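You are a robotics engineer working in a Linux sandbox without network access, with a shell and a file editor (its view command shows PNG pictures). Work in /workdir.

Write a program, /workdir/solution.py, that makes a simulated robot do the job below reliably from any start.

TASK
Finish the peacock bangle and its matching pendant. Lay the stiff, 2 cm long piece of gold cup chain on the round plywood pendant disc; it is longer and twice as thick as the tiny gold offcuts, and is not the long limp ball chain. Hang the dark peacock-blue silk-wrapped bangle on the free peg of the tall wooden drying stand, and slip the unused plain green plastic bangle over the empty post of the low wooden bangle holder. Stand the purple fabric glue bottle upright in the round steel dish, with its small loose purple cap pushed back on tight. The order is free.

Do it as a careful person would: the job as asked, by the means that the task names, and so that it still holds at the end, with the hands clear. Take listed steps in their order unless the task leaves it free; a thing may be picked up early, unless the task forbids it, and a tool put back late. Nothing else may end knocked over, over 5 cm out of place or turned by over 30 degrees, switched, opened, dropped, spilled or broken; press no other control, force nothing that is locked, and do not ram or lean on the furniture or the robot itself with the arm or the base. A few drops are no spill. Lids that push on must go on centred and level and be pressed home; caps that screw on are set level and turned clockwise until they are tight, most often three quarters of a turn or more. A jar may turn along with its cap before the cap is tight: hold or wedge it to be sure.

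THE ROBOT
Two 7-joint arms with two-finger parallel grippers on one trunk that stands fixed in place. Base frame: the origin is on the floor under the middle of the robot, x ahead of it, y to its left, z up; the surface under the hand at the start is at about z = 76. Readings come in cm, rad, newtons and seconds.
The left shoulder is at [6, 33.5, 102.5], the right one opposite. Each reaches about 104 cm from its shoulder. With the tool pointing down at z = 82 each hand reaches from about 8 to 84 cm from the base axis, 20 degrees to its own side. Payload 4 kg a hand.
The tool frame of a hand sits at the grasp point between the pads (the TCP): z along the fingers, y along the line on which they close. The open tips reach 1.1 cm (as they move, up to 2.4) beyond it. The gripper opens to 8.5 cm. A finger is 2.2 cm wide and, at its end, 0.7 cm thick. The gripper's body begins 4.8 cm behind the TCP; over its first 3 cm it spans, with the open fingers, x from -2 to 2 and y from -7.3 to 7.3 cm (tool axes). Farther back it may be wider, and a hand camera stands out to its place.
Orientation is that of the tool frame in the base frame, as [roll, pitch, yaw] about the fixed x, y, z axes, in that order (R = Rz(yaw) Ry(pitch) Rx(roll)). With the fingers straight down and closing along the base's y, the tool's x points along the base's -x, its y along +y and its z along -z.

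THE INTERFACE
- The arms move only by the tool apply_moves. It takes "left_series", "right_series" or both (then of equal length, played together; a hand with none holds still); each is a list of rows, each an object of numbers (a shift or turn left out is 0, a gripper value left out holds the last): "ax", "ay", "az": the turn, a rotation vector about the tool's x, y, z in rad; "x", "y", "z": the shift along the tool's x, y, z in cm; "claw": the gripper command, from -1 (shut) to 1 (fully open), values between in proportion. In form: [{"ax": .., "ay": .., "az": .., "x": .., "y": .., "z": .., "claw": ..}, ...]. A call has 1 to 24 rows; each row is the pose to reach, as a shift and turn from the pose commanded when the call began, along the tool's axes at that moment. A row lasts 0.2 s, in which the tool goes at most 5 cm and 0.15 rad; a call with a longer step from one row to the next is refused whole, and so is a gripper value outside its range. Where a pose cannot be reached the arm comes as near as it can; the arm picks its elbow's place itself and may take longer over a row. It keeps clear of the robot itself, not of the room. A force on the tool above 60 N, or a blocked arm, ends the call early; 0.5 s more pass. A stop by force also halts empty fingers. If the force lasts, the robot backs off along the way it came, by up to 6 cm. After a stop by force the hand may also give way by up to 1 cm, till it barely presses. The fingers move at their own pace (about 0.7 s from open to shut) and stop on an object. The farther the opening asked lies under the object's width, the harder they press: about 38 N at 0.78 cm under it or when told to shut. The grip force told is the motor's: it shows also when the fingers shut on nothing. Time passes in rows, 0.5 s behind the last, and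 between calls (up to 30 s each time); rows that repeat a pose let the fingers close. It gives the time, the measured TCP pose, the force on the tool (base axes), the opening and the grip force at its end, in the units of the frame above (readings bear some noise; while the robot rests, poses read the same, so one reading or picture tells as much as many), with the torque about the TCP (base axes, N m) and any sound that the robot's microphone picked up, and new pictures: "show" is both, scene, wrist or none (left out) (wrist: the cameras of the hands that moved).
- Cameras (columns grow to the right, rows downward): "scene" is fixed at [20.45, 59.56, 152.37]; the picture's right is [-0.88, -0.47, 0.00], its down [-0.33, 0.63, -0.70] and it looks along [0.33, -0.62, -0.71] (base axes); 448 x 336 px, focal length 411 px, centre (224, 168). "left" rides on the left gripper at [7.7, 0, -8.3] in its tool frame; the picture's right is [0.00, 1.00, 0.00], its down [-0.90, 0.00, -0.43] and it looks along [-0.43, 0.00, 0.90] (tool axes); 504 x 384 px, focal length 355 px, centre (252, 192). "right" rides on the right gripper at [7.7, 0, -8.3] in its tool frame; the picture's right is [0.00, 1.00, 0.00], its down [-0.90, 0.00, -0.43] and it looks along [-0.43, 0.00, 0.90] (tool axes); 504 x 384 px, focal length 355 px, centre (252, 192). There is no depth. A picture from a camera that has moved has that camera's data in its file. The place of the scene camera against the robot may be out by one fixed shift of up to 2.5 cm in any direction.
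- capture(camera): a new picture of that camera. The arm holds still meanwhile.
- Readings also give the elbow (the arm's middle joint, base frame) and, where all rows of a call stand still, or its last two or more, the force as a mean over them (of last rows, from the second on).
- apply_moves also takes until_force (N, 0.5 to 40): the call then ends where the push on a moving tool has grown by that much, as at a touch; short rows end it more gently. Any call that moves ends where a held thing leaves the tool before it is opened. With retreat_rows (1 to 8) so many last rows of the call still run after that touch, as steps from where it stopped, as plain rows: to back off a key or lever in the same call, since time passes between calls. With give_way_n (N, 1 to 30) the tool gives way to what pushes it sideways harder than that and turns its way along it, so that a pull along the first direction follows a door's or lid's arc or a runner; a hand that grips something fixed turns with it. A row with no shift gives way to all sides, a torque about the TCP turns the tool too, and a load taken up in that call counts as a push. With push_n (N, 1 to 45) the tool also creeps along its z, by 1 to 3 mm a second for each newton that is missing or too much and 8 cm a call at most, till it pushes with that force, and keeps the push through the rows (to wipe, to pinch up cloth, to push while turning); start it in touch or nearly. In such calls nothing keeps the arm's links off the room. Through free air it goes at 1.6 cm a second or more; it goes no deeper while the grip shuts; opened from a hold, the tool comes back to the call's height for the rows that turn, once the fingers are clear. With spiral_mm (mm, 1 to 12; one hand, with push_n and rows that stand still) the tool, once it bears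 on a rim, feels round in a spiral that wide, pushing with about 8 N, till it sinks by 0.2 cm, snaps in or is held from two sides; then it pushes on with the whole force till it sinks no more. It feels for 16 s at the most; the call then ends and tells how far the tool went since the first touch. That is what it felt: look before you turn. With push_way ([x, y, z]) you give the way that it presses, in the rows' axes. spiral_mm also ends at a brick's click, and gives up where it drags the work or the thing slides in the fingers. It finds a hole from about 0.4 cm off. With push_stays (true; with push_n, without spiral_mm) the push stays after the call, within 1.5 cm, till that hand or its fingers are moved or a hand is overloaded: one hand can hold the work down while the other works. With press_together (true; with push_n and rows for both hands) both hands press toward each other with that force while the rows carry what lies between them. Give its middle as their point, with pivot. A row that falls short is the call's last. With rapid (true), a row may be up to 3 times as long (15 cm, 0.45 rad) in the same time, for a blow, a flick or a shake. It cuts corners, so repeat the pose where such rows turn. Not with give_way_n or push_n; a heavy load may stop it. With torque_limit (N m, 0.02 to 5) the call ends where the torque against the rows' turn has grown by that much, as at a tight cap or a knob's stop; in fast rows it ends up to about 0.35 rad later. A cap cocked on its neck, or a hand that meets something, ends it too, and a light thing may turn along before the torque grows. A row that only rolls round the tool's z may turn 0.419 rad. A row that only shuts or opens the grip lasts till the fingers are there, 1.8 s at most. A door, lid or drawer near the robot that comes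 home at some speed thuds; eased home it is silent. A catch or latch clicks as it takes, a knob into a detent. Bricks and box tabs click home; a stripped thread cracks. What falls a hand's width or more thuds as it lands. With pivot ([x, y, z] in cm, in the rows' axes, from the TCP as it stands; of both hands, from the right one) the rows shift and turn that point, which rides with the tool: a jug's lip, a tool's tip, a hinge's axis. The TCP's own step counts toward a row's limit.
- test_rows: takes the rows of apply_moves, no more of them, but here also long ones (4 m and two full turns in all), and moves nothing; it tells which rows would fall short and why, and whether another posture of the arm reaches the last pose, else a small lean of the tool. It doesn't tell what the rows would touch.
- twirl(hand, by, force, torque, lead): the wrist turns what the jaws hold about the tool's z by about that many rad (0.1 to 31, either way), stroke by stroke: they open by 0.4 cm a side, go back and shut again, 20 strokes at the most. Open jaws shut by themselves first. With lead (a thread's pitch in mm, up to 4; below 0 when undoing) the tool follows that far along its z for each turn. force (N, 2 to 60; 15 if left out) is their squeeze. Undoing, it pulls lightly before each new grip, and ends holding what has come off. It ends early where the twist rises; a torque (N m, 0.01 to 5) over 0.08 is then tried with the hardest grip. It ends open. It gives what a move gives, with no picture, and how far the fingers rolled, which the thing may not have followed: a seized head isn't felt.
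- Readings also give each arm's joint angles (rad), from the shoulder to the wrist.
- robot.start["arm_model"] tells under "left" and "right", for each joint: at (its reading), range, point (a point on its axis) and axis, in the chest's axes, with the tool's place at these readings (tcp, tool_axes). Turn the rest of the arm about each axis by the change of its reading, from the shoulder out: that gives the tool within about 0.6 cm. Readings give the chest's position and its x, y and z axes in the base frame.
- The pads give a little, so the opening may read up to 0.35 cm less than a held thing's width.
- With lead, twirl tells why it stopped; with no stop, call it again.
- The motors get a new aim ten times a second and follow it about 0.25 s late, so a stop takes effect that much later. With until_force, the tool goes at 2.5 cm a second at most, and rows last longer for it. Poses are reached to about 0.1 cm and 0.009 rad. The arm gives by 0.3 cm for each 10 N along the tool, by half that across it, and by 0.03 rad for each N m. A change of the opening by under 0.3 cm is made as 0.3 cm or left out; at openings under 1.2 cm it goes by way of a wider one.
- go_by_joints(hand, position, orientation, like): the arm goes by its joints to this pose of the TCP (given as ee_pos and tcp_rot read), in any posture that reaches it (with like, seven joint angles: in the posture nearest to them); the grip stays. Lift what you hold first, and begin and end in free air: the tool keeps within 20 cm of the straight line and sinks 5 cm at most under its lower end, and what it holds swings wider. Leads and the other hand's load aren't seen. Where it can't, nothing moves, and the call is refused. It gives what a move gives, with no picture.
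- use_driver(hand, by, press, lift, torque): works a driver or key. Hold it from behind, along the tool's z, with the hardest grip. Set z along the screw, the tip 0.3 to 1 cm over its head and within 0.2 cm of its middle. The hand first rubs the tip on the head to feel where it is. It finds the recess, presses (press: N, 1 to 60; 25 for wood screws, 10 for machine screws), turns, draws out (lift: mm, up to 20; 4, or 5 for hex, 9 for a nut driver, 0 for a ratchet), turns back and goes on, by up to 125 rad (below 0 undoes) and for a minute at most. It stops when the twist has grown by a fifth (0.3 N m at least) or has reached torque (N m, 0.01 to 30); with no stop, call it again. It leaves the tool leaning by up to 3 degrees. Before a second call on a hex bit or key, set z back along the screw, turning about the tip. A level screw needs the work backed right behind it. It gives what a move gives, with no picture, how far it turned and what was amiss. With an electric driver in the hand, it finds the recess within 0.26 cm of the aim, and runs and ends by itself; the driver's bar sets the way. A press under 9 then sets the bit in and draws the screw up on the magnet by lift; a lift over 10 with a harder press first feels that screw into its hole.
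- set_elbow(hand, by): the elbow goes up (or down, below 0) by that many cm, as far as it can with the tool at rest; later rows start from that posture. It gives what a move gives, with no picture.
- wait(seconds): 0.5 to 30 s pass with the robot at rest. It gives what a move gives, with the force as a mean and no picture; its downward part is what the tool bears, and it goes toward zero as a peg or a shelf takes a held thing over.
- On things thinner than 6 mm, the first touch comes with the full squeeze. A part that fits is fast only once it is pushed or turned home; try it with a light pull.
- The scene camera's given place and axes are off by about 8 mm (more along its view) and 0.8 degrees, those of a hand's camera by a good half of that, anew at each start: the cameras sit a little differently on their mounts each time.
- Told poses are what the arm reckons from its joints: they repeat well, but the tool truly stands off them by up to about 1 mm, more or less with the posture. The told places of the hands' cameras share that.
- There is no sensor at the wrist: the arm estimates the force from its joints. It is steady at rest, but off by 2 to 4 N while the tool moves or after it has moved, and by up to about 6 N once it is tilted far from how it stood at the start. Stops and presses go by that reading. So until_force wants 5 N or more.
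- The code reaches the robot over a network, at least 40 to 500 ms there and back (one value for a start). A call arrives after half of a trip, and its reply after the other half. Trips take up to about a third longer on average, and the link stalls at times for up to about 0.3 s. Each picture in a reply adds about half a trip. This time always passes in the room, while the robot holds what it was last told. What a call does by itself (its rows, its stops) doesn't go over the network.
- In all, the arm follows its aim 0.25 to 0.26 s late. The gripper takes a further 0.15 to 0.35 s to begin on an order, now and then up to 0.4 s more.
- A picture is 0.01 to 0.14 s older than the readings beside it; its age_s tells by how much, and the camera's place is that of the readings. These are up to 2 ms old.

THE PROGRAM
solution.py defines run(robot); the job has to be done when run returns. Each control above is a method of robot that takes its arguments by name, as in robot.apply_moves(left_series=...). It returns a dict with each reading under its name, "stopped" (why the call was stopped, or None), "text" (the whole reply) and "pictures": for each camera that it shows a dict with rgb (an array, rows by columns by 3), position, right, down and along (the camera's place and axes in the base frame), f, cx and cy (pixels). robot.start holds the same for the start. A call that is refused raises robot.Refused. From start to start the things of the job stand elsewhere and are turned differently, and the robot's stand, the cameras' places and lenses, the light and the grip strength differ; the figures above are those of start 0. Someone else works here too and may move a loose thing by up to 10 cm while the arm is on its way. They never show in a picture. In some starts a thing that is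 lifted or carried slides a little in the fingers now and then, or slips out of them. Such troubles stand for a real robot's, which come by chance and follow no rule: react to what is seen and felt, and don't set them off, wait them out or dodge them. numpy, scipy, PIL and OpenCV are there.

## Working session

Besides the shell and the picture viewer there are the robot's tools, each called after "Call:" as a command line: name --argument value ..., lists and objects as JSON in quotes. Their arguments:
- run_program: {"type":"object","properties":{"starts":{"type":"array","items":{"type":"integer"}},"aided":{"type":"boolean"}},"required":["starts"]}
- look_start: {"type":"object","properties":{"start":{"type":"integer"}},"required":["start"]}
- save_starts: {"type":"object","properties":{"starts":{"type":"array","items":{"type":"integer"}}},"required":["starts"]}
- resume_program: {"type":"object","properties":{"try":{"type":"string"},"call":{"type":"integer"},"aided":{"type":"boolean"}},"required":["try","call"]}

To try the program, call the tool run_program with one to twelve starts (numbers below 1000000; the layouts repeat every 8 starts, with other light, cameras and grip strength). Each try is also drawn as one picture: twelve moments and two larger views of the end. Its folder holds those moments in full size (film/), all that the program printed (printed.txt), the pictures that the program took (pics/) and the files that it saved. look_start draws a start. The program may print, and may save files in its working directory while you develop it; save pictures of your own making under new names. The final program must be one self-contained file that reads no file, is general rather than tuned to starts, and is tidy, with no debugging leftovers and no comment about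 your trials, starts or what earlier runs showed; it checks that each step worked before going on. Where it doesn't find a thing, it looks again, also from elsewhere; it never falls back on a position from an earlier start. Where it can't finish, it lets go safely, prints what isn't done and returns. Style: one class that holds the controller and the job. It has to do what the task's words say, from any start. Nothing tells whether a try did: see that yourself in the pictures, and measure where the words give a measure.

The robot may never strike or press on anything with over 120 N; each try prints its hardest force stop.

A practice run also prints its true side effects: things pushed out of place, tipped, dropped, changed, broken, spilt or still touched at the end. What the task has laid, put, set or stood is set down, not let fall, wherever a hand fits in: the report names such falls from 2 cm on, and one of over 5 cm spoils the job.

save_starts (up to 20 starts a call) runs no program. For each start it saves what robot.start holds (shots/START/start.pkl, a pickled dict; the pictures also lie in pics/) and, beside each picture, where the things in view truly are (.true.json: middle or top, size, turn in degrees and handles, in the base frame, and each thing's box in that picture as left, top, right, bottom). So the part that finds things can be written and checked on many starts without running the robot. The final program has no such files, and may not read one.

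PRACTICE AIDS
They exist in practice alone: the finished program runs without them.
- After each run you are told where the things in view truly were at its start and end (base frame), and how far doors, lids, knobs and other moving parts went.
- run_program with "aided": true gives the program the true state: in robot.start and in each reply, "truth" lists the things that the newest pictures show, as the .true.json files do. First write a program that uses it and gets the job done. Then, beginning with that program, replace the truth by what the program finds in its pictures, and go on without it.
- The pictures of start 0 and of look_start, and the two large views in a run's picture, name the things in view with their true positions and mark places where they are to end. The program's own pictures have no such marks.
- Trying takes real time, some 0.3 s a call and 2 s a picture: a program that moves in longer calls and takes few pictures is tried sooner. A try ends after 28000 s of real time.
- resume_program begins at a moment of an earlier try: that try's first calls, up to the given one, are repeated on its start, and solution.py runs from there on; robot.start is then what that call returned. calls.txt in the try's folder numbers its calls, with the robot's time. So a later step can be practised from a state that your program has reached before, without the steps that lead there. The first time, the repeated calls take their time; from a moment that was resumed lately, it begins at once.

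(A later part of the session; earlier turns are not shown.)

```bash
cd /workdir && ls runs | tail -12 && cat tools/lg.sh && wc -l src/*.py
```

```text
048_start53
049_start53
050_start53
051_start53
052_start54
052_start55
052_start56
052_start57
052_start58
052_start59
052_start60
052_start61
#!/bin/bash
# lg.sh RUN [from [to]] : condensed log ; V=1 shows moves too
f=$(ls -d /workdir/runs/$1*/ | head -1)log.txt
awk -v a=${2:-0} -v b=${3:-99999} -v V=${V:-0} '$1>=a && $1<=b && (V==1 || $3!="." || /STOP|heard|short/)' $f | sed 's/np.float64//; s/<run_path>.//; s/stopped in row \([0-9]*\) ([a-z]* hand): the force on the tool changed by as much as was asked.*/r\1 touch/; s/  */ /g; s/\[ /[/g; s/ \]/]/g' | cut -c1-${W:-170}
  378 src/1_head.py
   91 src/2_core.py
  348 src/3_vision.py
  218 src/4_plan.py
  179 src/5_move.py
  402 src/6_job.py
   90 src/dev.py
   20 src/resume.py
 1726 total
```

```bash
cd /workdir && cat src/1_head.py src/2_core.py
```

```text
"""Finish the peacock bangle and its pendant with a two-armed robot.

The hand cameras survey the table and are calibrated on its grain. Each thing is a set of convex
parts whose outline is fitted to colour cues in several pictures. Grips and placings are chosen
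by the room that they leave to hand and arm. Every pick and every placing is checked by eye just
before and just after it, and a step that did not work is planned anew from what is seen.

Lengths are in cm. A pose is a 4 x 4 matrix in the base frame.
"""
import contextlib
import itertools
from operator import itemgetter
from types import SimpleNamespace as Record

import cv2
import numpy as np
from scipy.ndimage import (binary_dilation, binary_erosion, map_coordinates, maximum_filter1d,
                           median_filter)
from scipy.optimize import least_squares, minimize
from scipy.spatial import ConvexHull
from scipy.spatial.transform import Rotation

HANDS = ('left', 'right')
OTHER = {'left': 'right', 'right': 'left'}
SIDE = {'left': 1, 'right': -1}
AHEAD, LEFT, UP = np.eye(3)
DEGREE = np.pi / 180

TABLE_HEIGHT = 76.0                                          # refined by the calibration
WORK_AREA = ((20, 116), (-62, 62))

# What goes where, in the order of work.
DESTINATIONS = {'cap': 'bottle', 'bottle': 'dish', 'green': 'holder', 'peacock': 'stand',
                'chain': 'disc'}
BANGLES = ('green', 'peacock')
WATCHED = ('bottle', 'cap', 'peacock')                       # the free hand watches these being put
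EXPOSED = ('peacock', 'bottle')                              # later steps could knock these down

STAND_OFF = 9.0                                              # a straight approach or retreat
CARRY_HEIGHT = 3.0                                           # of a load's underside over the table
CREEP = np.array([0.92, 0.6, 0.28, -0.04, -0.36])            # openings past a width, to shut softly
TOUCH = 40.0                                                 # the planning cost of a collision
LEAST_MATCH = 0.4                                            # of an outline that counts as seen

# Errors that a fit allows for: shifts along x, y, z and turns about them.
RESTING = (0.5, 0.5, 0, 0, 0, 0.15)
LOOSE = (0.8, 0.8, 0.8, 0.25, 0.25, 0.25)
SLID = (0.4, 0.03, 0.4, 0, 0, 0)
SLID_AND_TURNED = (0.4, 0.03, 0.4, 0, 0.15, 0)

# Camera places (x, y, z) and tool headings and tilts of the left hand's survey; the right mirrors.
SURVEY = ((52, 32, 124, 15, 20), (50, 10, 122, -55, 20), (66, 2, 120, -35, 30),
          (84, 6, 118, -15, 40), (88, 26, 120, 5, 38), (74, 22, 120, 35, 32),
          (64, 20, 114, 55, 30), (48, 30, 116, -5, 45))


def handling(squeeze=0, nods=(0,), convincing=0, **more):
    """Describe how a thing is taken and put.

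    contact: where the pads meet its axis; sink: how far their lowest corner goes below that.
    floor: how high they stay over its underside.
    angles: between the fingers and its axis, the best first.
    width: where it is gripped; reads: the openings that prove a grip.
    opening, squeeze: the openings asked before and while it is held.
    convincing: the match that tells it from its look-alikes in a close view.
    nods: the tilts at which it may be let go, as it rights itself from them.
    run_up: the straight last stretch of a placing; play: the error that may be taken out unseen.
    limits: how far it may end beside, short of and past its goal, and how many degrees askew.
    """
    return Record(squeeze=squeeze, nods=nods, convincing=convincing, **more)


HANDLING = {
    'bottle': handling(contact=7.2, sink=1.3, floor=0.5, angles=(57, 50, 64, 72, 82, 95, 110, 125),
                       width=3.8, reads=(3.2, 4.3), opening=6.0,
                       run_up=4.5, play=1.0, limits=(1.6, 0.7, 0.7, 7)),
    'cap': handling(contact=1.7, sink=0.8, floor=0.2, angles=(55, 47, 63, 75, 90, 105, 120),
                    width=1.2, reads=(0.7, 1.8), opening=2.5,
                    run_up=4.1, play=0.15, limits=(0.5, 0.9, 0.9, 15)),
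    'green': handling(contact=0, sink=0.6, floor=0.12, angles=(27, 35, 43, 50),
                      width=6.8, reads=(6.0, 7.4), opening=8.3, nods=(0, -6, 6, -12, 12),
                      run_up=10.0, play=1.5, limits=(3.0, 1.0, 1.0, 25)),
    'peacock': handling(contact=0, sink=0.6, floor=0.12, angles=(35, 27, 43, 50),
                        width=6.9, reads=(4.2, 5.9), opening=8.5, squeeze=4.8, nods=(0, -8, 8),
                        run_up=7.0, play=1.0, limits=(1.7, 3.0, 5.0, 60)),
    'chain': handling(contact=0.2, sink=0, floor=0.4, angles=(0, 8, 16, 24, 32),
                      width=0.37, reads=(0.28, 0.6), opening=1.6, convincing=0.68,
                      run_up=3.5, play=1.5, limits=(1.8, 0.7, 0.7, 20)),
}


# ---------------------------------------------------------------------------------- geometry

def frame(axes=np.eye(3), place=(0, 0, 0)):
    pose = np.eye(4)
    pose[:3, :3], pose[:3, 3] = axes, place
    return pose


def turn(vector):
    return cv2.Rodrigues(np.array(vector, float))[0]


def turn_vector(axes):
    return Rotation.from_matrix(axes).as_rotvec()


def swing(source, target):
    """The rotation vector that takes one unit vector to another by the shortest way."""
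    normal = np.cross(source, target)
    sine = np.linalg.norm(normal)
    return normal * np.arctan2(sine, source @ target) / max(sine, 1e-9)


def wrapped(angle):
    return (angle + np.pi) % (2 * np.pi) - np.pi


def carried(pose, points):
    return np.asarray(points) @ pose[:3, :3].T + pose[:3, 3]


def shifted(pose, by):
    return frame(pose[:3, :3], pose[:3, 3] + by)


def apart(first, second):
    """The distance and the angle between two poses."""
    return (np.linalg.norm(first[:3, 3] - second[:3, 3]),
            np.linalg.norm(turn_vector(first[:3, :3].T @ second[:3, :3])))


def between(start, end, stride=3.5):
    """Poses on the straight way from one pose to another, each within one row of the last."""
    distance, angle = apart(start, end)
    count = int(max(distance / stride, angle / 0.12)) + 1
    vector = turn_vector(start[:3, :3].T @ end[:3, :3])
    return [frame(start[:3, :3] @ turn(vector * share),
                  start[:3, 3] + (end[:3, 3] - start[:3, 3]) * share)
            for share in np.arange(1, count + 1) / count]


def along(stations, stride=3.5):
    """Poses on the straight ways from each station to the next."""
    return [pose for leg in zip(stations, stations[1:]) for pose in between(*leg, stride)]


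def drawn_back(tool, by):
    return shifted(tool, -by * tool[:3, 2])


def leaning(heading, tilt, flipped=False):
    """Tool axes with the fingers leaning from straight down towards a heading.

    The camera is on the upper side of the hand, or on the lower side when flipped.
    """
    down = np.diag([-1, 1, -1] if flipped else [1, -1, -1])
    return turn(UP * heading) @ turn(-LEFT * tilt) @ down


def from_segment(points, start, end):
    """The distances of points from a line segment."""
    line = end - start
    share = np.clip((points - start) @ line / (line @ line), 0, 1)
    return np.linalg.norm(points - start - share[:, None] * line, axis=1)


def ramp(values, low, high):
    return np.clip((values - low) / (high - low), 0, 1)


def paint(canvas, pixels, value):
    """Fill the convex hull of some pixel positions."""
    hull = cv2.convexHull(np.round(np.clip(pixels, -5e3, 5e3) * 16).astype(np.int32))
    cv2.fillConvexPoly(canvas, hull, value, cv2.LINE_8, 4)


# ------------------------------------------------------------------------------------ shapes

def block(x, y, z):
    return np.array(list(itertools.product(x, y, z)), float)


def revolved(sections, angles=np.arange(20) * np.pi / 10):
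    """Corners of (radius, height) sections turned about z."""
    return np.array([[r * np.cos(a), r * np.sin(a), z] for r, z in sections for a in angles])


def hollow(sections, count=20):
    """A ring with this cross-section, as convex pieces."""
    return [revolved(sections, np.array([i, i + 1]) * 2 * np.pi / count) for i in range(count)]


def rod(radius, start, end):
    start, end = np.array(start, float), np.array(end, float)
    length = np.linalg.norm(end - start)
    pose = frame(turn(swing(UP, (end - start) / length)), start)
    return carried(pose, revolved([(radius, 0), (radius, length)]))


def skin(parts, spacing=0.4):
    """Points that cover the surfaces of convex parts."""
    points = []
    for corners in parts:
        for a, b, c in corners[ConvexHull(corners).simplices]:
            steps = int(max(map(np.linalg.norm, (a - b, b - c, c - a))) / spacing) + 1
            i, j = np.tril_indices(steps + 1)
            points.append(a + np.outer(i / steps, b - a) + np.outer(j / steps, c - b))
    points = np.concatenate(points)
    return points[np.unique(np.round(points / spacing), axis=0, return_index=True)[1]]


def thing(title, parts, rests, level, round_when_upright=True, solid=None, aloof=1, vague=()):
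    """Describe a thing.

    parts: (colour cue, corners) of its convex parts; the first cue is its main colour.
    rests: (axes, height of its origin) for each way in which it may lie, the safest first.
    level: the height in its own frame at which its main colour is looked for.
    solid: its parts as an obstacle, if they differ from those that are seen.
    aloof: how much its main colour just beside its outline counts against a match.
    vague: colours that shade or lettering give its main colour; they count neither way.
    """
    corners = np.concatenate([part for _, part in parts])
    low, high = corners.min(axis=0), corners.max(axis=0)
    return Record(title=title, parts=parts, rests=rests, level=level, corners=corners,
                  colours=list(dict.fromkeys(colour for colour, _ in parts)),
                  middle=(low + high) / 2, extent=high - low, size=np.linalg.norm(high - low),
                  round_when_upright=round_when_upright, aloof=aloof, vague=vague,
                  points=skin(solid or [part for _, part in parts]))


def from_thing(points, name, pose):
    """The distances of points from the cylinder that a thing fills."""
    shape = THINGS[name]
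    x, y, z = (carried(np.linalg.inv(pose), points) - shape.middle).T
    beyond = np.array([np.hypot(x, y), abs(z)]) - shape.extent[::2, None] / 2
    return np.hypot(*np.maximum(beyond, 0))


UPRIGHT, LYING, MIRRORED = np.eye(3), turn(LEFT * np.pi / 2), np.diag([1, -1, 1])
PEG_TIP, PEG_RADIUS = np.array([-5.5, -5.5, 16.2]), 0.5      # the free peg runs along +x
POST_FOOT, POST_HEIGHT = np.array([-4.6, 0, 1.4]), 7.7       # the empty post
DISH_FLOOR, DISC_TOP, CAP_SEAT, NOZZLE_TIP = 0.7, 0.3, 12.1, 14.6
CAP = revolved([(0.7, 0), (0.45, 3)])
BANGLE_BORE = 3.1
BANGLE = hollow([(BANGLE_BORE, -0.58), (BANGLE_BORE, 0.58), (3.45, 0.35), (3.45, -0.35)])

THINGS = {
    'bottle': thing(
        'glue bottle',
        [('purple', revolved([(1.9, 0), (1.9, 9.9)])),
         ('white', revolved([(1.9, 9.9), (1.7, 10.4), (1.15, 10.8)])),
         ('white', revolved([(1.15, 10.8), (1.15, CAP_SEAT)])),
         ('white', revolved([(0.48, CAP_SEAT), (0.13, NOZZLE_TIP)]))],
        [(LYING, 1.9), (UPRIGHT, 0), (turn(LEFT * 65 * DEGREE), 2.4)], 5,
        vague=('black', 'white')),
    'cap': thing(
        'glue cap', [('purple', CAP)],
        [(turn(LEFT * 95 * DEGREE), 0.7), (UPRIGHT, 0)], 1.5, vague=('black',)),
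    'green': thing(
        'green bangle', [('green', part) for part in BANGLE], [(UPRIGHT, 0.6), (UPRIGHT, 2)], 0),
    'peacock': thing(
        'peacock bangle', [('peacock', part) for part in BANGLE], [(UPRIGHT, 0.6), (UPRIGHT, 2)], 0,
        vague=('grey',)),
    'stand': thing(
        'drying stand',
        [('wood', block((-6, 6), (-10, 10), (0, 1.4))),
         ('wood', block((3.5, 5.5), (-1.25, 1.25), (1.4, 15))),
         ('wood', block((3.5, 5.5), (-7.5, 7.5), (15, 17.5))),
         ('wood', rod(PEG_RADIUS, PEG_TIP, PEG_TIP + 9 * AHEAD)),
         ('wood', rod(PEG_RADIUS, (-5.5, 5.5, 16.2), (3.5, 5.5, 16.2))),
         ('thing', rod(3.6, (-3.4, 5.5, 13.7), (2.6, 5.5, 13.7)))],
        [(UPRIGHT, 0), (MIRRORED, 0)], 1.4, round_when_upright=False),
    'holder': thing(
        'bangle holder',
        [('wood', block((-9.5, 9.5), (-5, 5), (0, 1.4))),
         ('wood', rod(0.9, POST_FOOT, POST_FOOT + POST_HEIGHT * UP)),
         ('wood', rod(0.9, (4.6, 0, 7.5), (4.6, 0, 9.1))),
         ('thing', rod(3.4, (4.6, 0, 1.4), (4.6, 0, 7.5)))],
        [(UPRIGHT, 0)], 1.4, round_when_upright=False),
    'dish': thing(
        'steel dish', [('thing', revolved([(3.2, 1), (4.75, 3.1)]))], [(UPRIGHT, 0)], 3.1,
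        solid=hollow([(2.6, DISH_FLOOR), (3.4, 0), (4.6, 3.1), (4.75, 3.1)])),
    'disc': thing(
        'pendant disc', [('wood', revolved([(3, 0), (3, DISC_TOP)]))], [(UPRIGHT, 0)], DISC_TOP),
    'chain': thing(
        'cup chain', [('gold', block((-1, 1), (-0.19, 0.19), (0, 0.35)))],
        [(UPRIGHT, 0), (UPRIGHT, DISC_TOP)], 0.2, round_when_upright=False, aloof=3),
}
CAPPED_BOTTLE = THINGS['bottle'].parts[:-1] + [('purple', CAP + CAP_SEAT * UP)]


# -------------------------------------------------------------------------------------- hand

CAMERA_PLACE = np.array([7.7, 0, -8.3])                      # in the tool frame
PAD_HALF_WIDTH, FULL_OPENING, LINK_RADIUS = 1.1, 8.5, 4.8


def tip_reach(opening):
    """How far the finger tips stand beyond the tool's centre; their links swing on an arc."""
    return np.sqrt(5.75 ** 2 - (opening / 2 - 0.55) ** 2) - 3.3


def hand_boxes(opening):
    """The hand as rounded boxes in the tool frame, and the room that each should keep."""
    tip, half = tip_reach(opening), opening / 2
    finger = [((-1.1, 1.1), (half, half + 0.65), (tip - 3.75, tip), 0, 0.5),
              ((-0.8, 0.8), (half + 0.65, half + 1.25), (tip - 4.5, tip - 0.5), 0, 0.5),
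              ((-1.5, 1.5), (half, half + 3), (tip - 6.2, tip - 3.75), 0, 1.2),
              ((-2, 2), (0.8 * half, 5.6 + 0.2 * opening), (-9.8, tip - 6), 0, 1.5)]
    body = [((-2, 2), (-2.5, 2.5), (-10, -4.8), 0, 1.5),
            ((-5.4, -3), (-2, 2), (-12, -8.2), 0, 2),
            ((4, 10), (-1.3, 1.3), (-11.7, -8.3), 0, 2),
            ((3.5, 8), (-4.6, 4.6), (-16.4, -14.2), 0, 2.5),
            ((0, 0), (0, 0), (-25, -11), 3.9, 2.5),
            ((0, 0), (0, 0), (-31, -28), 5.5, 3)]
    mirror = [(x, (-y[1], -y[0]), z, radius, room) for x, y, z, radius, room in finger]
    boxes = finger + mirror + body
    limits = np.array([box[:3] for box in boxes], float)
    return Record(middle=limits.mean(axis=2), half=np.ptp(limits, axis=2) / 2,
                  radius=np.array([box[3] for box in boxes]),
                  room=np.array([box[4] for box in boxes]))


def hand_parts(opening, margin):
    """The corners of the hand's boxes, grown by a margin."""
    boxes = hand_boxes(opening)
    halves = boxes.half + boxes.radius[:, None] + margin
    return boxes.middle[:, None] + halves[:, None] * block((-1, 1), (-1, 1), (-1, 1))


# ------------------------------------------------------------------------------------ colour

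TABLE_COLOUR = np.array([0.66, 1, 0.92])


def white_balance(pictures):
    """Channel gains that bring the green table top to its reference colour."""
    pixels = np.concatenate([cv2.blur(rgb, (5, 5))[::6, ::6].reshape(-1, 3) for rgb in pictures])
    pixels = pixels + 1.0
    red, green = pixels[:, 0], pixels[:, 1]
    table = pixels[(green > 1.12 * red) & (green > 40) & (green < 130)]
    return TABLE_COLOUR / np.median(table / table[:, 1:2], axis=0) if len(table) else np.ones(3)


def colour_cues(rgb, gains):
    """For each colour, how much every pixel looks like it (0 to 1); 'thing' is all but table."""
    gains = gains.astype(np.float32)
    image = cv2.GaussianBlur(rgb.astype(np.float32), (0, 0), 0.7) * gains
    logs = np.log(image + 6)
    red, blue = logs[..., 0] - logs[..., 1], logs[..., 2] - logs[..., 1]
    yellow = np.log((image[..., 0] + 20) / (image[..., 2] + 20))
    spot = cv2.getStructuringElement(cv2.MORPH_ELLIPSE, (17, 17))
    thin_yellow = cv2.morphologyEx(yellow, cv2.MORPH_TOPHAT, spot)
    thin_dark = cv2.morphologyEx(np.log(image[..., 2] + 20), cv2.MORPH_BLACKHAT, spot)
    gold_on_table = ramp(thin_yellow, 0.15, 0.7) * ramp(yellow, -0.1, 0.15)
    gold_on_wood = (ramp(thin_yellow, 0.08, 0.25) * ramp(thin_dark, 0.15, 0.4)
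                    * ramp(yellow - thin_yellow, 0, 0.1))
    purple = ramp(blue, 0.2, 0.45) * ramp(red, -0.1, 0.05) * ramp(blue - red, -0.1, 0.1)
    green = ramp(red, -0.5, -0.75) * ramp(blue, -0.18, -0.32)
    green_by_wood = ramp(red, -0.15, -0.3) * ramp(blue, -0.35, -0.5)
    teal = ramp(red, -0.55, -0.75) * ramp(blue, -0.2, -0.1)
    slate = ramp(blue, 0.02, 0.09) * ramp(red, -0.05, -0.15)
    bright, light = image.min(axis=2), cv2.blur(image.max(axis=2), (3, 3))
    warm = ramp(red, -0.28, -0.16)
    return {
        'purple': cv2.morphologyEx(purple, cv2.MORPH_CLOSE, np.ones((7, 7))),
        'green': np.maximum(green, green_by_wood),
        'peacock': np.maximum(teal, slate) * ramp(blue, 0.4, 0.3),
        'gold': np.maximum(gold_on_table, gold_on_wood) * ramp(blue, 0.1, 0) * ramp(red, 0.8, 0.6),
        'white': warm * ramp(bright, 35, 65) * ramp(abs(blue + 0.03), 0.27, 0.17),
        'black': ramp(light, 38, 24) * ramp(red, -0.2, -0.1),
        'grey': ramp(light, 75, 55) * ramp(abs(red + 0.07), 0.27, 0.17),
        'wood': warm * np.maximum(ramp(blue, -0.08, -0.18), ramp(bright, 170, 200)),
        'thing': np.maximum.reduce([warm, ramp(blue, 0.08, 0.2), ramp(blue, -0.25, -0.35),
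                                    ramp(red, -0.65, -0.85)]),
    }


class Setback(Exception):
    """A step did not work out and has to be planned anew."""


class BangleJob:
    """The controller and the job."""

    def __init__(self, robot):
        self.robot = robot
        self.state = dict(robot.start)
        self.random = np.random.default_rng(0)
        self.table, self.table_edge = TABLE_HEIGHT, WORK_AREA[0][0]
        self.mounts = {hand: np.eye(4) for hand in HANDS}    # corrections of the told cameras
        self.gains = {hand: np.ones(3) for hand in HANDS}
        self.arms = {hand: self.measure_arm(robot.start['arm_model'][hand]) for hand in HANDS}
        self.clutter = np.empty((0, 3))                      # points on all that is not the job's
        self.places = {}                                     # poses of the things that lie free
        self.threads = np.empty((0, 3))                      # where they lie on the green bangle
        self.snags = 0                                       # how often one came up with it
        self.held = None                                     # name, hand and pose in the tool
        self.last_seen = {}                                  # where things were before they went
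        self.way_out = None                                  # hand and stations to back off along
        self.capped = False                                  # the cap has been heard to snap on
        self.calibrated = False
        self.spare_surveys = 0
        self.false_leads = []                                # names and places that led to nothing
        self.failed = []                                     # plans whose grasp did not work

    # -------------------------------------------------------------------------------- readings

    def call(self, control, **arguments):
        reply = getattr(self.robot, control)(**arguments)
        self.state.update(reply)
        if self.held and self.held.name == 'cap' and 'snap' in reply['text']:
            self.capped = True
        return reply

    def tool(self, hand):
        axes = Rotation.from_euler('xyz', self.state[hand + '_tcp_rot']).as_matrix()
        return frame(axes, self.state[hand + '_ee_pos'])

    def opening(self, hand):
        return float(np.clip(self.state[hand + '_opening'], 0, FULL_OPENING))

    def is_laden(self, hand):
        return self.held is not None and self.held.hand == hand

    def load(self, tool):
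        """The corners of the held thing for a pose of the tool."""
        return carried(tool @ self.held.grip, THINGS[self.held.name].corners)

    def feels_held(self):
        hand = self.held.hand
        return self.opening(hand) > 0.2 and self.state[hand + '_grasp_force'] > 1

    def squash(self):
        """The share of its width that the held thing keeps between the pads."""
        rule = HANDLING[self.held.name]
        return self.opening(self.held.hand) / rule.width if rule.squeeze else 1

    def known(self):
        """The poses of all things whose place is known, the held one included."""
        if not self.held:
            return dict(self.places)
        return {**self.places, self.held.name: self.tool(self.held.hand) @ self.held.grip}

    def known_parts(self, but=None):
        return [carried(pose, corners) for name, pose in self.known().items() if name != but
                for _, corners in THINGS[name].parts]

    def measure_arm(self, model):
        """An arm's shoulder, the lengths of its links, and points on its upper arm when parked."""
        shoulder, elbow, wrist, tool = \
            np.array(model['point'][1::2] + [model['tcp']]) + self.state['chest position']
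        upper = np.linalg.norm(elbow - shoulder)
        return Record(shoulder=shoulder, upper=upper, fore=np.linalg.norm(wrist - elbow),
                      hand=np.linalg.norm(tool - wrist),
                      parked=skin([rod(LINK_RADIUS + 4, shoulder, shoulder + upper * UP)], 2.5))

    def arm_parts(self, hand, margin):
        """An arm as it stands, as short convex parts."""
        tool, arm = self.tool(hand), self.arms[hand]
        parts = list(carried(tool, hand_parts(self.opening(hand), margin)))
        joints = [tool[:3, 3] - arm.hand * tool[:3, 2], self.state[hand + '_elbow'],
                  arm.shoulder, arm.shoulder - 28 * UP]
        for start, end in zip(joints, joints[1:]):
            stations = np.linspace(start, end, 9)
            parts += [rod(LINK_RADIUS + 1 + margin, a, b) for a, b in zip(stations, stations[1:])]
        return parts
```

```bash
cd /workdir && cat src/3_vision.py
```

```text
    # -------------------------------------------------------------------------------- pictures

    def as_view(self, hand, picture):
        """A picture with its camera's pose and the robot's own shape at that moment."""
        axes = np.column_stack([picture[key] for key in ('right', 'down', 'along')])
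        lens = np.array([[picture['f'], 0, picture['cx'] - 0.5],
                         [0, picture['f'], picture['cy'] - 0.5], [0, 0, 1]])
        return Record(hand=hand, rgb=picture['rgb'], lens=lens, cues=None, hidden=None,
                      told=frame(axes, picture['position']),
                      robot_parts=[part for h in HANDS for part in self.arm_parts(h, 0.15)])

    def capture(self, hand):
        return self.as_view(hand, self.call('capture', camera=hand)['pictures'][hand])

    def camera(self, view):
        return view.told @ self.mounts[view.hand]

    def projector(self, view):
        """The 3 x 4 matrix from the base frame to a picture's homogeneous pixels."""
        return view.lens @ np.linalg.inv(self.camera(view))[:3]

    def cover(self, view, parts):
        """The pixels that some convex parts cover."""
        canvas, projector = np.zeros(view.rgb.shape[:2], np.uint8), self.projector(view)
        for corners in parts:
            seen = carried(projector, corners)
            if seen[:, 2].min() > 1:
                paint(canvas, seen[:, :2] / seen[:, 2:], 1)
        return canvas > 0

    def cue(self, view, colour):
        if view.cues is None:
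            view.cues = colour_cues(view.rgb, self.gains[view.hand])
        return view.cues[colour]

    def hidden(self, view, parts=()):
        """The pixels that the robot or some more parts cover."""
        if view.hidden is None:
            view.hidden = self.cover(view, view.robot_parts)
        return view.hidden | self.cover(view, parts)

    def calibrate(self, views):
        """Find how the hand cameras sit, and the table's height, from its grain in many views."""
        for hand in HANDS:
            self.gains[hand] = white_balance([view.rgb for view in views if view.hand == hand])
        sift, matcher = cv2.SIFT_create(1500, contrastThreshold=0.01), cv2.BFMatcher()
        features = []
        for view in views:
            table = cv2.blur(self.cue(view, 'thing'), (9, 9)) < 0.2
            grey = cv2.cvtColor(view.rgb, cv2.COLOR_RGB2GRAY)
            keys, codes = sift.detectAndCompute(grey, table.astype(np.uint8))
            if len(keys) >= 10:
                pixels = np.array([[key.pt[0] - 0.25, key.pt[1] - 0.25, 1] for key in keys])
                features.append((view, pixels @ np.linalg.inv(view.lens).T, codes))

        def apply(errors):
            for hand, error in zip(HANDS, errors[:12].reshape(2, 6)):
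                self.mounts[hand] = frame(turn(error[3:]), error[:3])
            self.table = TABLE_HEIGHT + errors[12]

        def on_table(view, rays):
            camera = self.camera(view)
            rays = rays @ camera[:3, :3].T
            return camera[:2, 3] + rays[:, :2] * (self.table - camera[2, 3]) / rays[:, 2:]

        pairs = []
        for (one, rays, codes), (two, other_rays, other_codes) in \
                itertools.combinations(features, 2):
            matches = np.array([(best.queryIdx, best.trainIdx) for best, second
                                in matcher.knnMatch(codes, other_codes, k=2)
                                if best.distance < 0.8 * second.distance], int).reshape(-1, 2)
            a, b = rays[matches[:, 0]], other_rays[matches[:, 1]]
            spots, other_spots = on_table(one, a), on_table(two, b)
            near = np.flatnonzero(np.linalg.norm(spots - other_spots, axis=1) < 4)
            if len(near) >= 10:
                agree = cv2.estimateAffine2D(spots[near], other_spots[near],
                                             ransacReprojThreshold=0.2)[1]
                kept = self.random.permutation(near[agree.ravel() > 0])[:40]
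                if len(kept) >= 10:
                    pairs.append((one, a[kept], two, b[kept]))

        def residuals(errors):
            apply(errors)
            expected = np.array(([0.5] * 3 + [0.01] * 3) * 2 + [0.04])
            return np.concatenate([(on_table(one, a) - on_table(two, b)).ravel()
                                   for one, a, two, b in pairs] + [0.1 * errors / expected])

        apply(least_squares(residuals, np.zeros(13), loss='soft_l1', f_scale=0.1).x)

    def from_above(self, view, image, height, cell):
        """A picture laid out on a level plane over the work area; rows run along y."""
        (x0, x1), (y0, y1) = WORK_AREA
        plane = np.array([[cell, 0, x0], [0, cell, y0], [0, 0, height], [0, 0, 1]])
        size = int((x1 - x0) / cell), int((y1 - y0) / cell)
        return cv2.warpPerspective(image.astype(np.float32), self.projector(view) @ plane, size,
                                   flags=cv2.INTER_LINEAR | cv2.WARP_INVERSE_MAP)

    def fused(self, views, layers, height, cell):
        """The mean of (values, validity) layers on a level plane, and how many views see it."""
        total = sum(self.from_above(view, np.dstack([values * valid, valid]), height, cell)
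                    for view, (values, valid) in zip(views, layers))
        return total[..., 0] / np.maximum(total[..., 1], 0.5), total[..., 1]

    def map_clutter(self, views):
        """Carve away all space through which the table is seen; what stays is in the way."""
        cell, heights = 0.5, self.table + np.arange(0.5, 20, 0.8)
        layers = [(self.cue(view, 'thing') > 0.5,
                   ~binary_dilation(self.hidden(view, self.known_parts()), iterations=4))
                  for view in views]
        share, count = np.stack([self.fused(views, layers, z, cell) for z in heights], axis=-1)
        solid = np.logical_and.accumulate((share > 0.8) & (count > 0.9), axis=2)
        bare = ((share[..., 0] < 0.3) & (count[..., 0] > 0.9)).sum(axis=0) * cell > 20
        self.table_edge = WORK_AREA[0][0] + bare.argmax() * cell
        solid[:, :bare.argmax() + 3] = False                 # the floor before that edge
        y, x, z = np.nonzero(solid & ~binary_erosion(solid))
        self.clutter = np.column_stack([WORK_AREA[0][0] + x * cell, WORK_AREA[1][0] + y * cell,
                                        heights[z]])

    # -------------------------------------------------------------------------- fitting outlines

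    def purple_ground(self, view):
        """The pixels in which the bottle's label, or its image in the dish, may show."""
        label, *neck = (carried(self.places['bottle'], part) for _, part in THINGS['bottle'].parts)
        dish = [carried(self.places['dish'], THINGS['dish'].corners)] if self.is_done('bottle') else []
        ground = binary_dilation(self.cover(view, [label] + dish), iterations=5)
        return ground & ~binary_erosion(self.cover(view, neck), iterations=5)

    def patch(self, view, name, pose, margin):
        """A cut of a view round a thing: its colour cues, and where they can be believed."""
        shape, projector = THINGS[name], self.projector(view)
        seen = carried(projector, carried(pose, shape.corners))
        if seen[:, 2].min() < 2:
            return None
        pixels, per_cm = seen[:, :2] / seen[:, 2:], view.lens[0, 0] / seen[:, 2].mean()
        low, high = pixels.min(axis=0) - margin * per_cm, pixels.max(axis=0) + margin * per_cm
        if (high < 0).any() or (low > view.rgb.shape[1::-1]).any():
            return None
        zoom = 140 / (high - low).max()
        cut = np.array([[zoom, 0, -zoom * low[0]], [0, zoom, -zoom * low[1]], [0, 0, 1]])
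        size = tuple(int(length) for length in (high - low) * zoom + 1)
        eye = self.camera(view)[:3, 3]
        parts = CAPPED_BOTTLE if name == 'bottle' and self.capped else shape.parts
        others, layers = self.known_parts(but=name), []
        for colour in shape.colours + ['thing']:
            own = carried(pose, np.concatenate(
                [corners for cue, corners in parts if colour in (cue, 'thing')]))
            farthest, lowest = np.linalg.norm(own - eye, axis=1).max(), own[:, 2].min()
            before = [part for part in others if colour in ('wood', 'thing') or (
                part[:, 2].max() > lowest + 0.3
                and np.linalg.norm(part - eye, axis=1).min() < farthest)]
            cue, valid = self.cue(view, colour), ~self.hidden(view, before)
            if colour in ('purple', 'green'):                # the robot never has these colours
                valid |= (cue > 0.5) & ~self.cover(view, before)
            for vague in shape.vague if colour == shape.colours[0] else ():
                valid &= self.cue(view, vague) <= cue + 0.2
            if self.held and self.held.name == name == 'cap':
                valid &= ~self.purple_ground(view)
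            layers.append(cv2.warpAffine(np.dstack([cue * valid, valid]), cut[:2], size))
        eye = carried(np.linalg.inv(pose), eye)
        parts = sorted(parts, reverse=True, key=lambda part: np.linalg.norm(
            eye - np.clip(eye, part[1].min(axis=0), part[1].max(axis=0))))
        ends = np.cumsum([len(corners) for _, corners in parts])
        patch = Record(projector=cut @ projector, per_cm=per_cm * zoom, detail=per_cm,
                       hits=np.array(layers)[:-1, ..., 0], valid=np.array(layers)[:-1, ..., 1],
                       clutter=layers[-1][..., 0],
                       corners=np.concatenate([corners for _, corners in parts]),
                       parts=[(shape.colours.index(colour) + 1, slice(end - len(corners), end))
                              for (colour, corners), end in zip(parts, ends)])
        labels = self.outline(patch, pose)
        patch.visible = self.inside(labels, patch.valid) / max((labels > 0).sum(), 1)
        return patch

    @staticmethod
    def outline(patch, pose):
        """The thing drawn into a patch: 0 outside, else the number of the part's colour."""
        seen = carried(patch.projector @ pose, patch.corners)
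        pixels = seen[:, :2] / np.maximum(seen[:, 2:], 1)
        labels = np.zeros(patch.valid.shape[1:], np.uint8)
        for label, corners in patch.parts:
            paint(labels, pixels[corners], label)
        return labels

    @staticmethod
    def inside(labels, layers):
        return sum(float(np.vdot(layer, (labels == i + 1).astype(np.float32)))
                   for i, layer in enumerate(layers))

    def fit(self, name, pose, views, spread, axes=np.eye(3)):
        """Move a thing's outline onto its colours in the best of the views.

        spread gives the errors to expect in three shifts along and three turns about the given
        axes; 0 holds one fixed. The match is the share of the outline that has the thing's
        colours, less the share of its surroundings that has them too.
        """
        spread = np.array(spread, float)
        if THINGS[name].round_when_upright:
            spread[3:] *= abs(pose[:3, 2] @ axes) < 0.99
        margin = 0.8 + 1.5 * spread[:3].max() + 0.3 * spread[3:].max() * THINGS[name].size
        patches = [patch for patch in (self.patch(view, name, pose, margin) for view in views)
                   if patch and patch.visible > 0.08]
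        patches = sorted(patches, key=lambda p: -p.visible ** 2 * p.detail)[:5]
        if not patches:
            return Record(pose=pose, match=0.0, visible=0.0, cluttered=0.0)
        free, middle = np.flatnonzero(spread), carried(pose, THINGS[name].middle)
        area = sum(self.inside(self.outline(p, pose), p.valid) / p.per_cm ** 2 for p in patches)

        def moved(steps):
            change = np.zeros(6)
            change[free] = steps * spread[free]
            rotation = turn(axes @ change[3:])
            return frame(rotation, middle - rotation @ middle + axes @ change[:3]) @ pose

        def misfit(steps, weights):
            trial = moved(steps)
            gain = sum(self.inside(self.outline(patch, trial), layers) / patch.per_cm ** 2
                       for patch, layers in zip(patches, weights))
            return 0.005 * steps @ steps - gain / area

        steps = np.zeros(len(free))
        for blur, stride in ((0.5 * spread[:3].max(), 0.7), (0.02, 0.2)) if len(free) else ():
            weights = [[cv2.GaussianBlur(layer, (0, 0), blur * patch.per_cm)
                        for layer in 2 * patch.hits - patch.valid] for patch in patches]
            simplex = np.vstack([steps, steps + stride * np.eye(len(free))])
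            steps = minimize(misfit, steps, (weights,), 'Nelder-Mead', options=dict(
                initial_simplex=simplex, xatol=0.03, fatol=1, maxfev=50 * len(free))).x
        pose, sums = moved(steps), np.zeros(7)
        for patch in patches:
            labels = self.outline(patch, pose)
            gap = cv2.distanceTransform((labels == 0).astype(np.uint8), cv2.DIST_L2, 3)
            rim = (gap > 0.25 * patch.per_cm) & (gap < 0.8 * patch.per_cm)
            sums += np.array([self.inside(labels, patch.hits), self.inside(labels, patch.valid),
                              patch.hits[0][rim].sum(), patch.valid[0][rim].sum(),
                              patch.clutter[rim].sum(), rim.sum(),
                              (labels > 0).sum()]) / patch.per_cm ** 2
        hits, valid, rim_hits, rim_valid, rim_clutter, rim_whole, whole = sums
        match = hits / (valid + 1e-6) - THINGS[name].aloof * rim_hits / (rim_valid + 1e-6)
        return Record(pose=pose, match=match, visible=valid / (whole + 1e-6),
                      cluttered=rim_clutter / (rim_whole + 1e-6))

    def plainest_fit(self, name, pose, views, spreads, axes=np.eye(3)):
        """The best of some fits with ever more freedom; a freer one has to match clearly better."""
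        fits = [self.fit(name, pose, views, spread, axes) for spread in spreads]
        return fits[np.argmax([fit.match - 0.1 * rank for rank, fit in enumerate(fits)])]

    def guesses(self, name, views):
        """Poses in which a thing's shape from above suits its main colour, the best first."""
        shape = THINGS[name]
        cell = min(0.4, shape.size / 16)
        alike = [carried(pose, corners) for other, pose in self.known().items()
                 for colour, corners in THINGS[other].parts if colour == shape.colours[0]]
        layers = [(self.cue(view, shape.colours[0]), ~self.hidden(view, alike)) for view in views]
        reach = int((shape.size / 2 + 1.5) / cell)
        found = []
        for rest, lift in shape.rests:
            height = self.table + lift + shape.level * rest[2, 2]
            colour, count = self.fused(views, layers, height, cell)
            turns = 1 if shape.round_when_upright and rest is UPRIGHT else 24
            poses, scores = [], []
            for yaw in np.arange(turns) * 2 * np.pi / turns:
                axes = turn(UP * yaw) @ rest
                pose = frame(axes, -(axes @ shape.middle) * [1, 1, 0])
                stamp = np.zeros((2 * reach + 1, 2 * reach + 1), np.uint8)
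                for cue, corners in shape.parts:
                    if cue == shape.colours[0] and corners[:, 2].min() < shape.level:
                        paint(stamp, carried(pose, corners)[:, :2] / cell + reach, 1)
                gap = cv2.distanceTransform(1 - stamp, cv2.DIST_L2, 3) * cell
                rim = (gap > 0.2) & (gap < 0.5 + 2 * cell)
                kernel = (stamp / stamp.sum() - shape.aloof * rim / rim.sum()).astype(np.float32)
                scores.append(cv2.filter2D(colour, -1, kernel, borderType=cv2.BORDER_CONSTANT))
                poses.append(pose)
            best = np.max(scores, axis=0) * np.clip(0.4 + 0.3 * count, 0, 1)
            for _ in range(3):
                y, x = np.unravel_index(best.argmax(), best.shape)
                if best[y, x] < 0.15:
                    break
                index = np.argmax([score[y, x] for score in scores])
                place = [WORK_AREA[0][0] + x * cell, WORK_AREA[1][0] + y * cell, self.table + lift]
                for i in {index, (index + turns // 2) % turns}:
                    found.append((best[y, x], shifted(poses[i], place)))
                cv2.circle(best, (int(x), int(y)), int(0.5 * shape.size / cell), 0, -1)
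        found.sort(key=lambda guess: -guess[0])
        return [pose for score, pose in found if score > 0.6 * found[0][0]][:8]

    def search(self, name, views):
        """Find a thing anywhere in some views, and note where it is. True if it was found."""
        self.places.pop(name, None)
        views = [view for view in views if view.told[2, 2] < -0.55]
        fits = [self.fit(name, pose, views, RESTING) for pose in self.guesses(name, views)]
        if name in DESTINATIONS and name != 'chain':
            if fits:                                         # it may lean on something
                best = max(fits, key=lambda fit: fit.match)
                fits.append(self.fit(name, best.pose, views, LOOSE))
                fits[-1].match -= 0.1
            if DESTINATIONS[name] in self.places:            # or have fallen into its place
                goal = self.goal(name)
                pose = frame(turn(swing(UP, goal.axis)), goal.place)
                fits.append(self.plainest_fit(name, pose, views, (RESTING, LOOSE)))
                fits[-1].match -= 0.05
        ranks = [fit.match * min(1, 2 * fit.visible) - 0.5 * fit.cluttered
                 - self.unlikeliness(name, fit.pose) for fit in fits]
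        if fits and max(ranks) > LEAST_MATCH:
            self.adopt(name, fits[np.argmax(ranks)].pose)
            self.clutter = self.clutter[from_thing(self.clutter, name, self.places[name]) > 0.5]
            if name == 'green':
                self.threads = self.threads_on(self.places[name], views, 0.06)
        return name in self.places

    def unlikeliness(self, name, pose):
        """What counts against a find: to be far from the last sight, out of reach or misleading."""
        middle = carried(pose, THINGS[name].middle)
        distance = np.linalg.norm((middle - self.last_seen.get(name, middle))[:2])
        return (0.2 * ramp(distance, 12, 24) + 0.3 * ramp(np.hypot(*middle[:2]), 92, 104)
                + 0.15 * self.times_misled(name, pose))

    def times_misled(self, name, pose):
        """How often a find at about this place has led to nothing."""
        shape = THINGS[name]
        return sum(other == name and from_thing(carried(pose, [shape.middle]), name, lead)[0] < 1
                   for other, lead in self.false_leads)

    def threads_on(self, bangle, views, contrast, height=0.55):
        """The places where something pale lies across the green bangle's wall."""
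        section = BANGLE_BORE + 0.08, height * np.sign(bangle[2, 2])
        top = carried(bangle, revolved([section], np.arange(240) * np.pi / 120))
        spikes = []
        for view in views:
            seen = carried(self.projector(view), top)
            pixels = (seen[:, 1::-1] / seen[:, 2:]).T
            image = cv2.GaussianBlur(view.rgb, (0, 0), 0.6) + 10.0
            pale = map_coordinates(np.log(image[..., 0] / image[..., 1]), pixels, order=1)
            hidden = map_coordinates(self.hidden(view), pixels, order=0, cval=1)
            spikes.append(np.ma.array(pale - median_filter(pale, 21, mode='wrap'), mask=hidden))
        return top[np.ma.median(np.ma.array(spikes), axis=0).filled(0) > contrast]

    def confirm(self, name, views, spreads=(RESTING,), least=0):
        """Whether a thing is still seen about where it was; if so its pose is refined."""
        fit = self.plainest_fit(name, self.places[name], views, spreads)
        if fit.match < max(least, LEAST_MATCH) or fit.visible < 0.1:
            return False
        self.adopt(name, fit.pose)
        return True

    def adopt(self, name, pose):
        self.places[name] = pose
        if name == 'bottle' and self.at_goal(name):          # the dish's floor is level
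            x, y, _ = carried(pose, THINGS[name].middle)
            self.places[name] = frame(UPRIGHT, [x, y, self.goal(name).place[2]])
```

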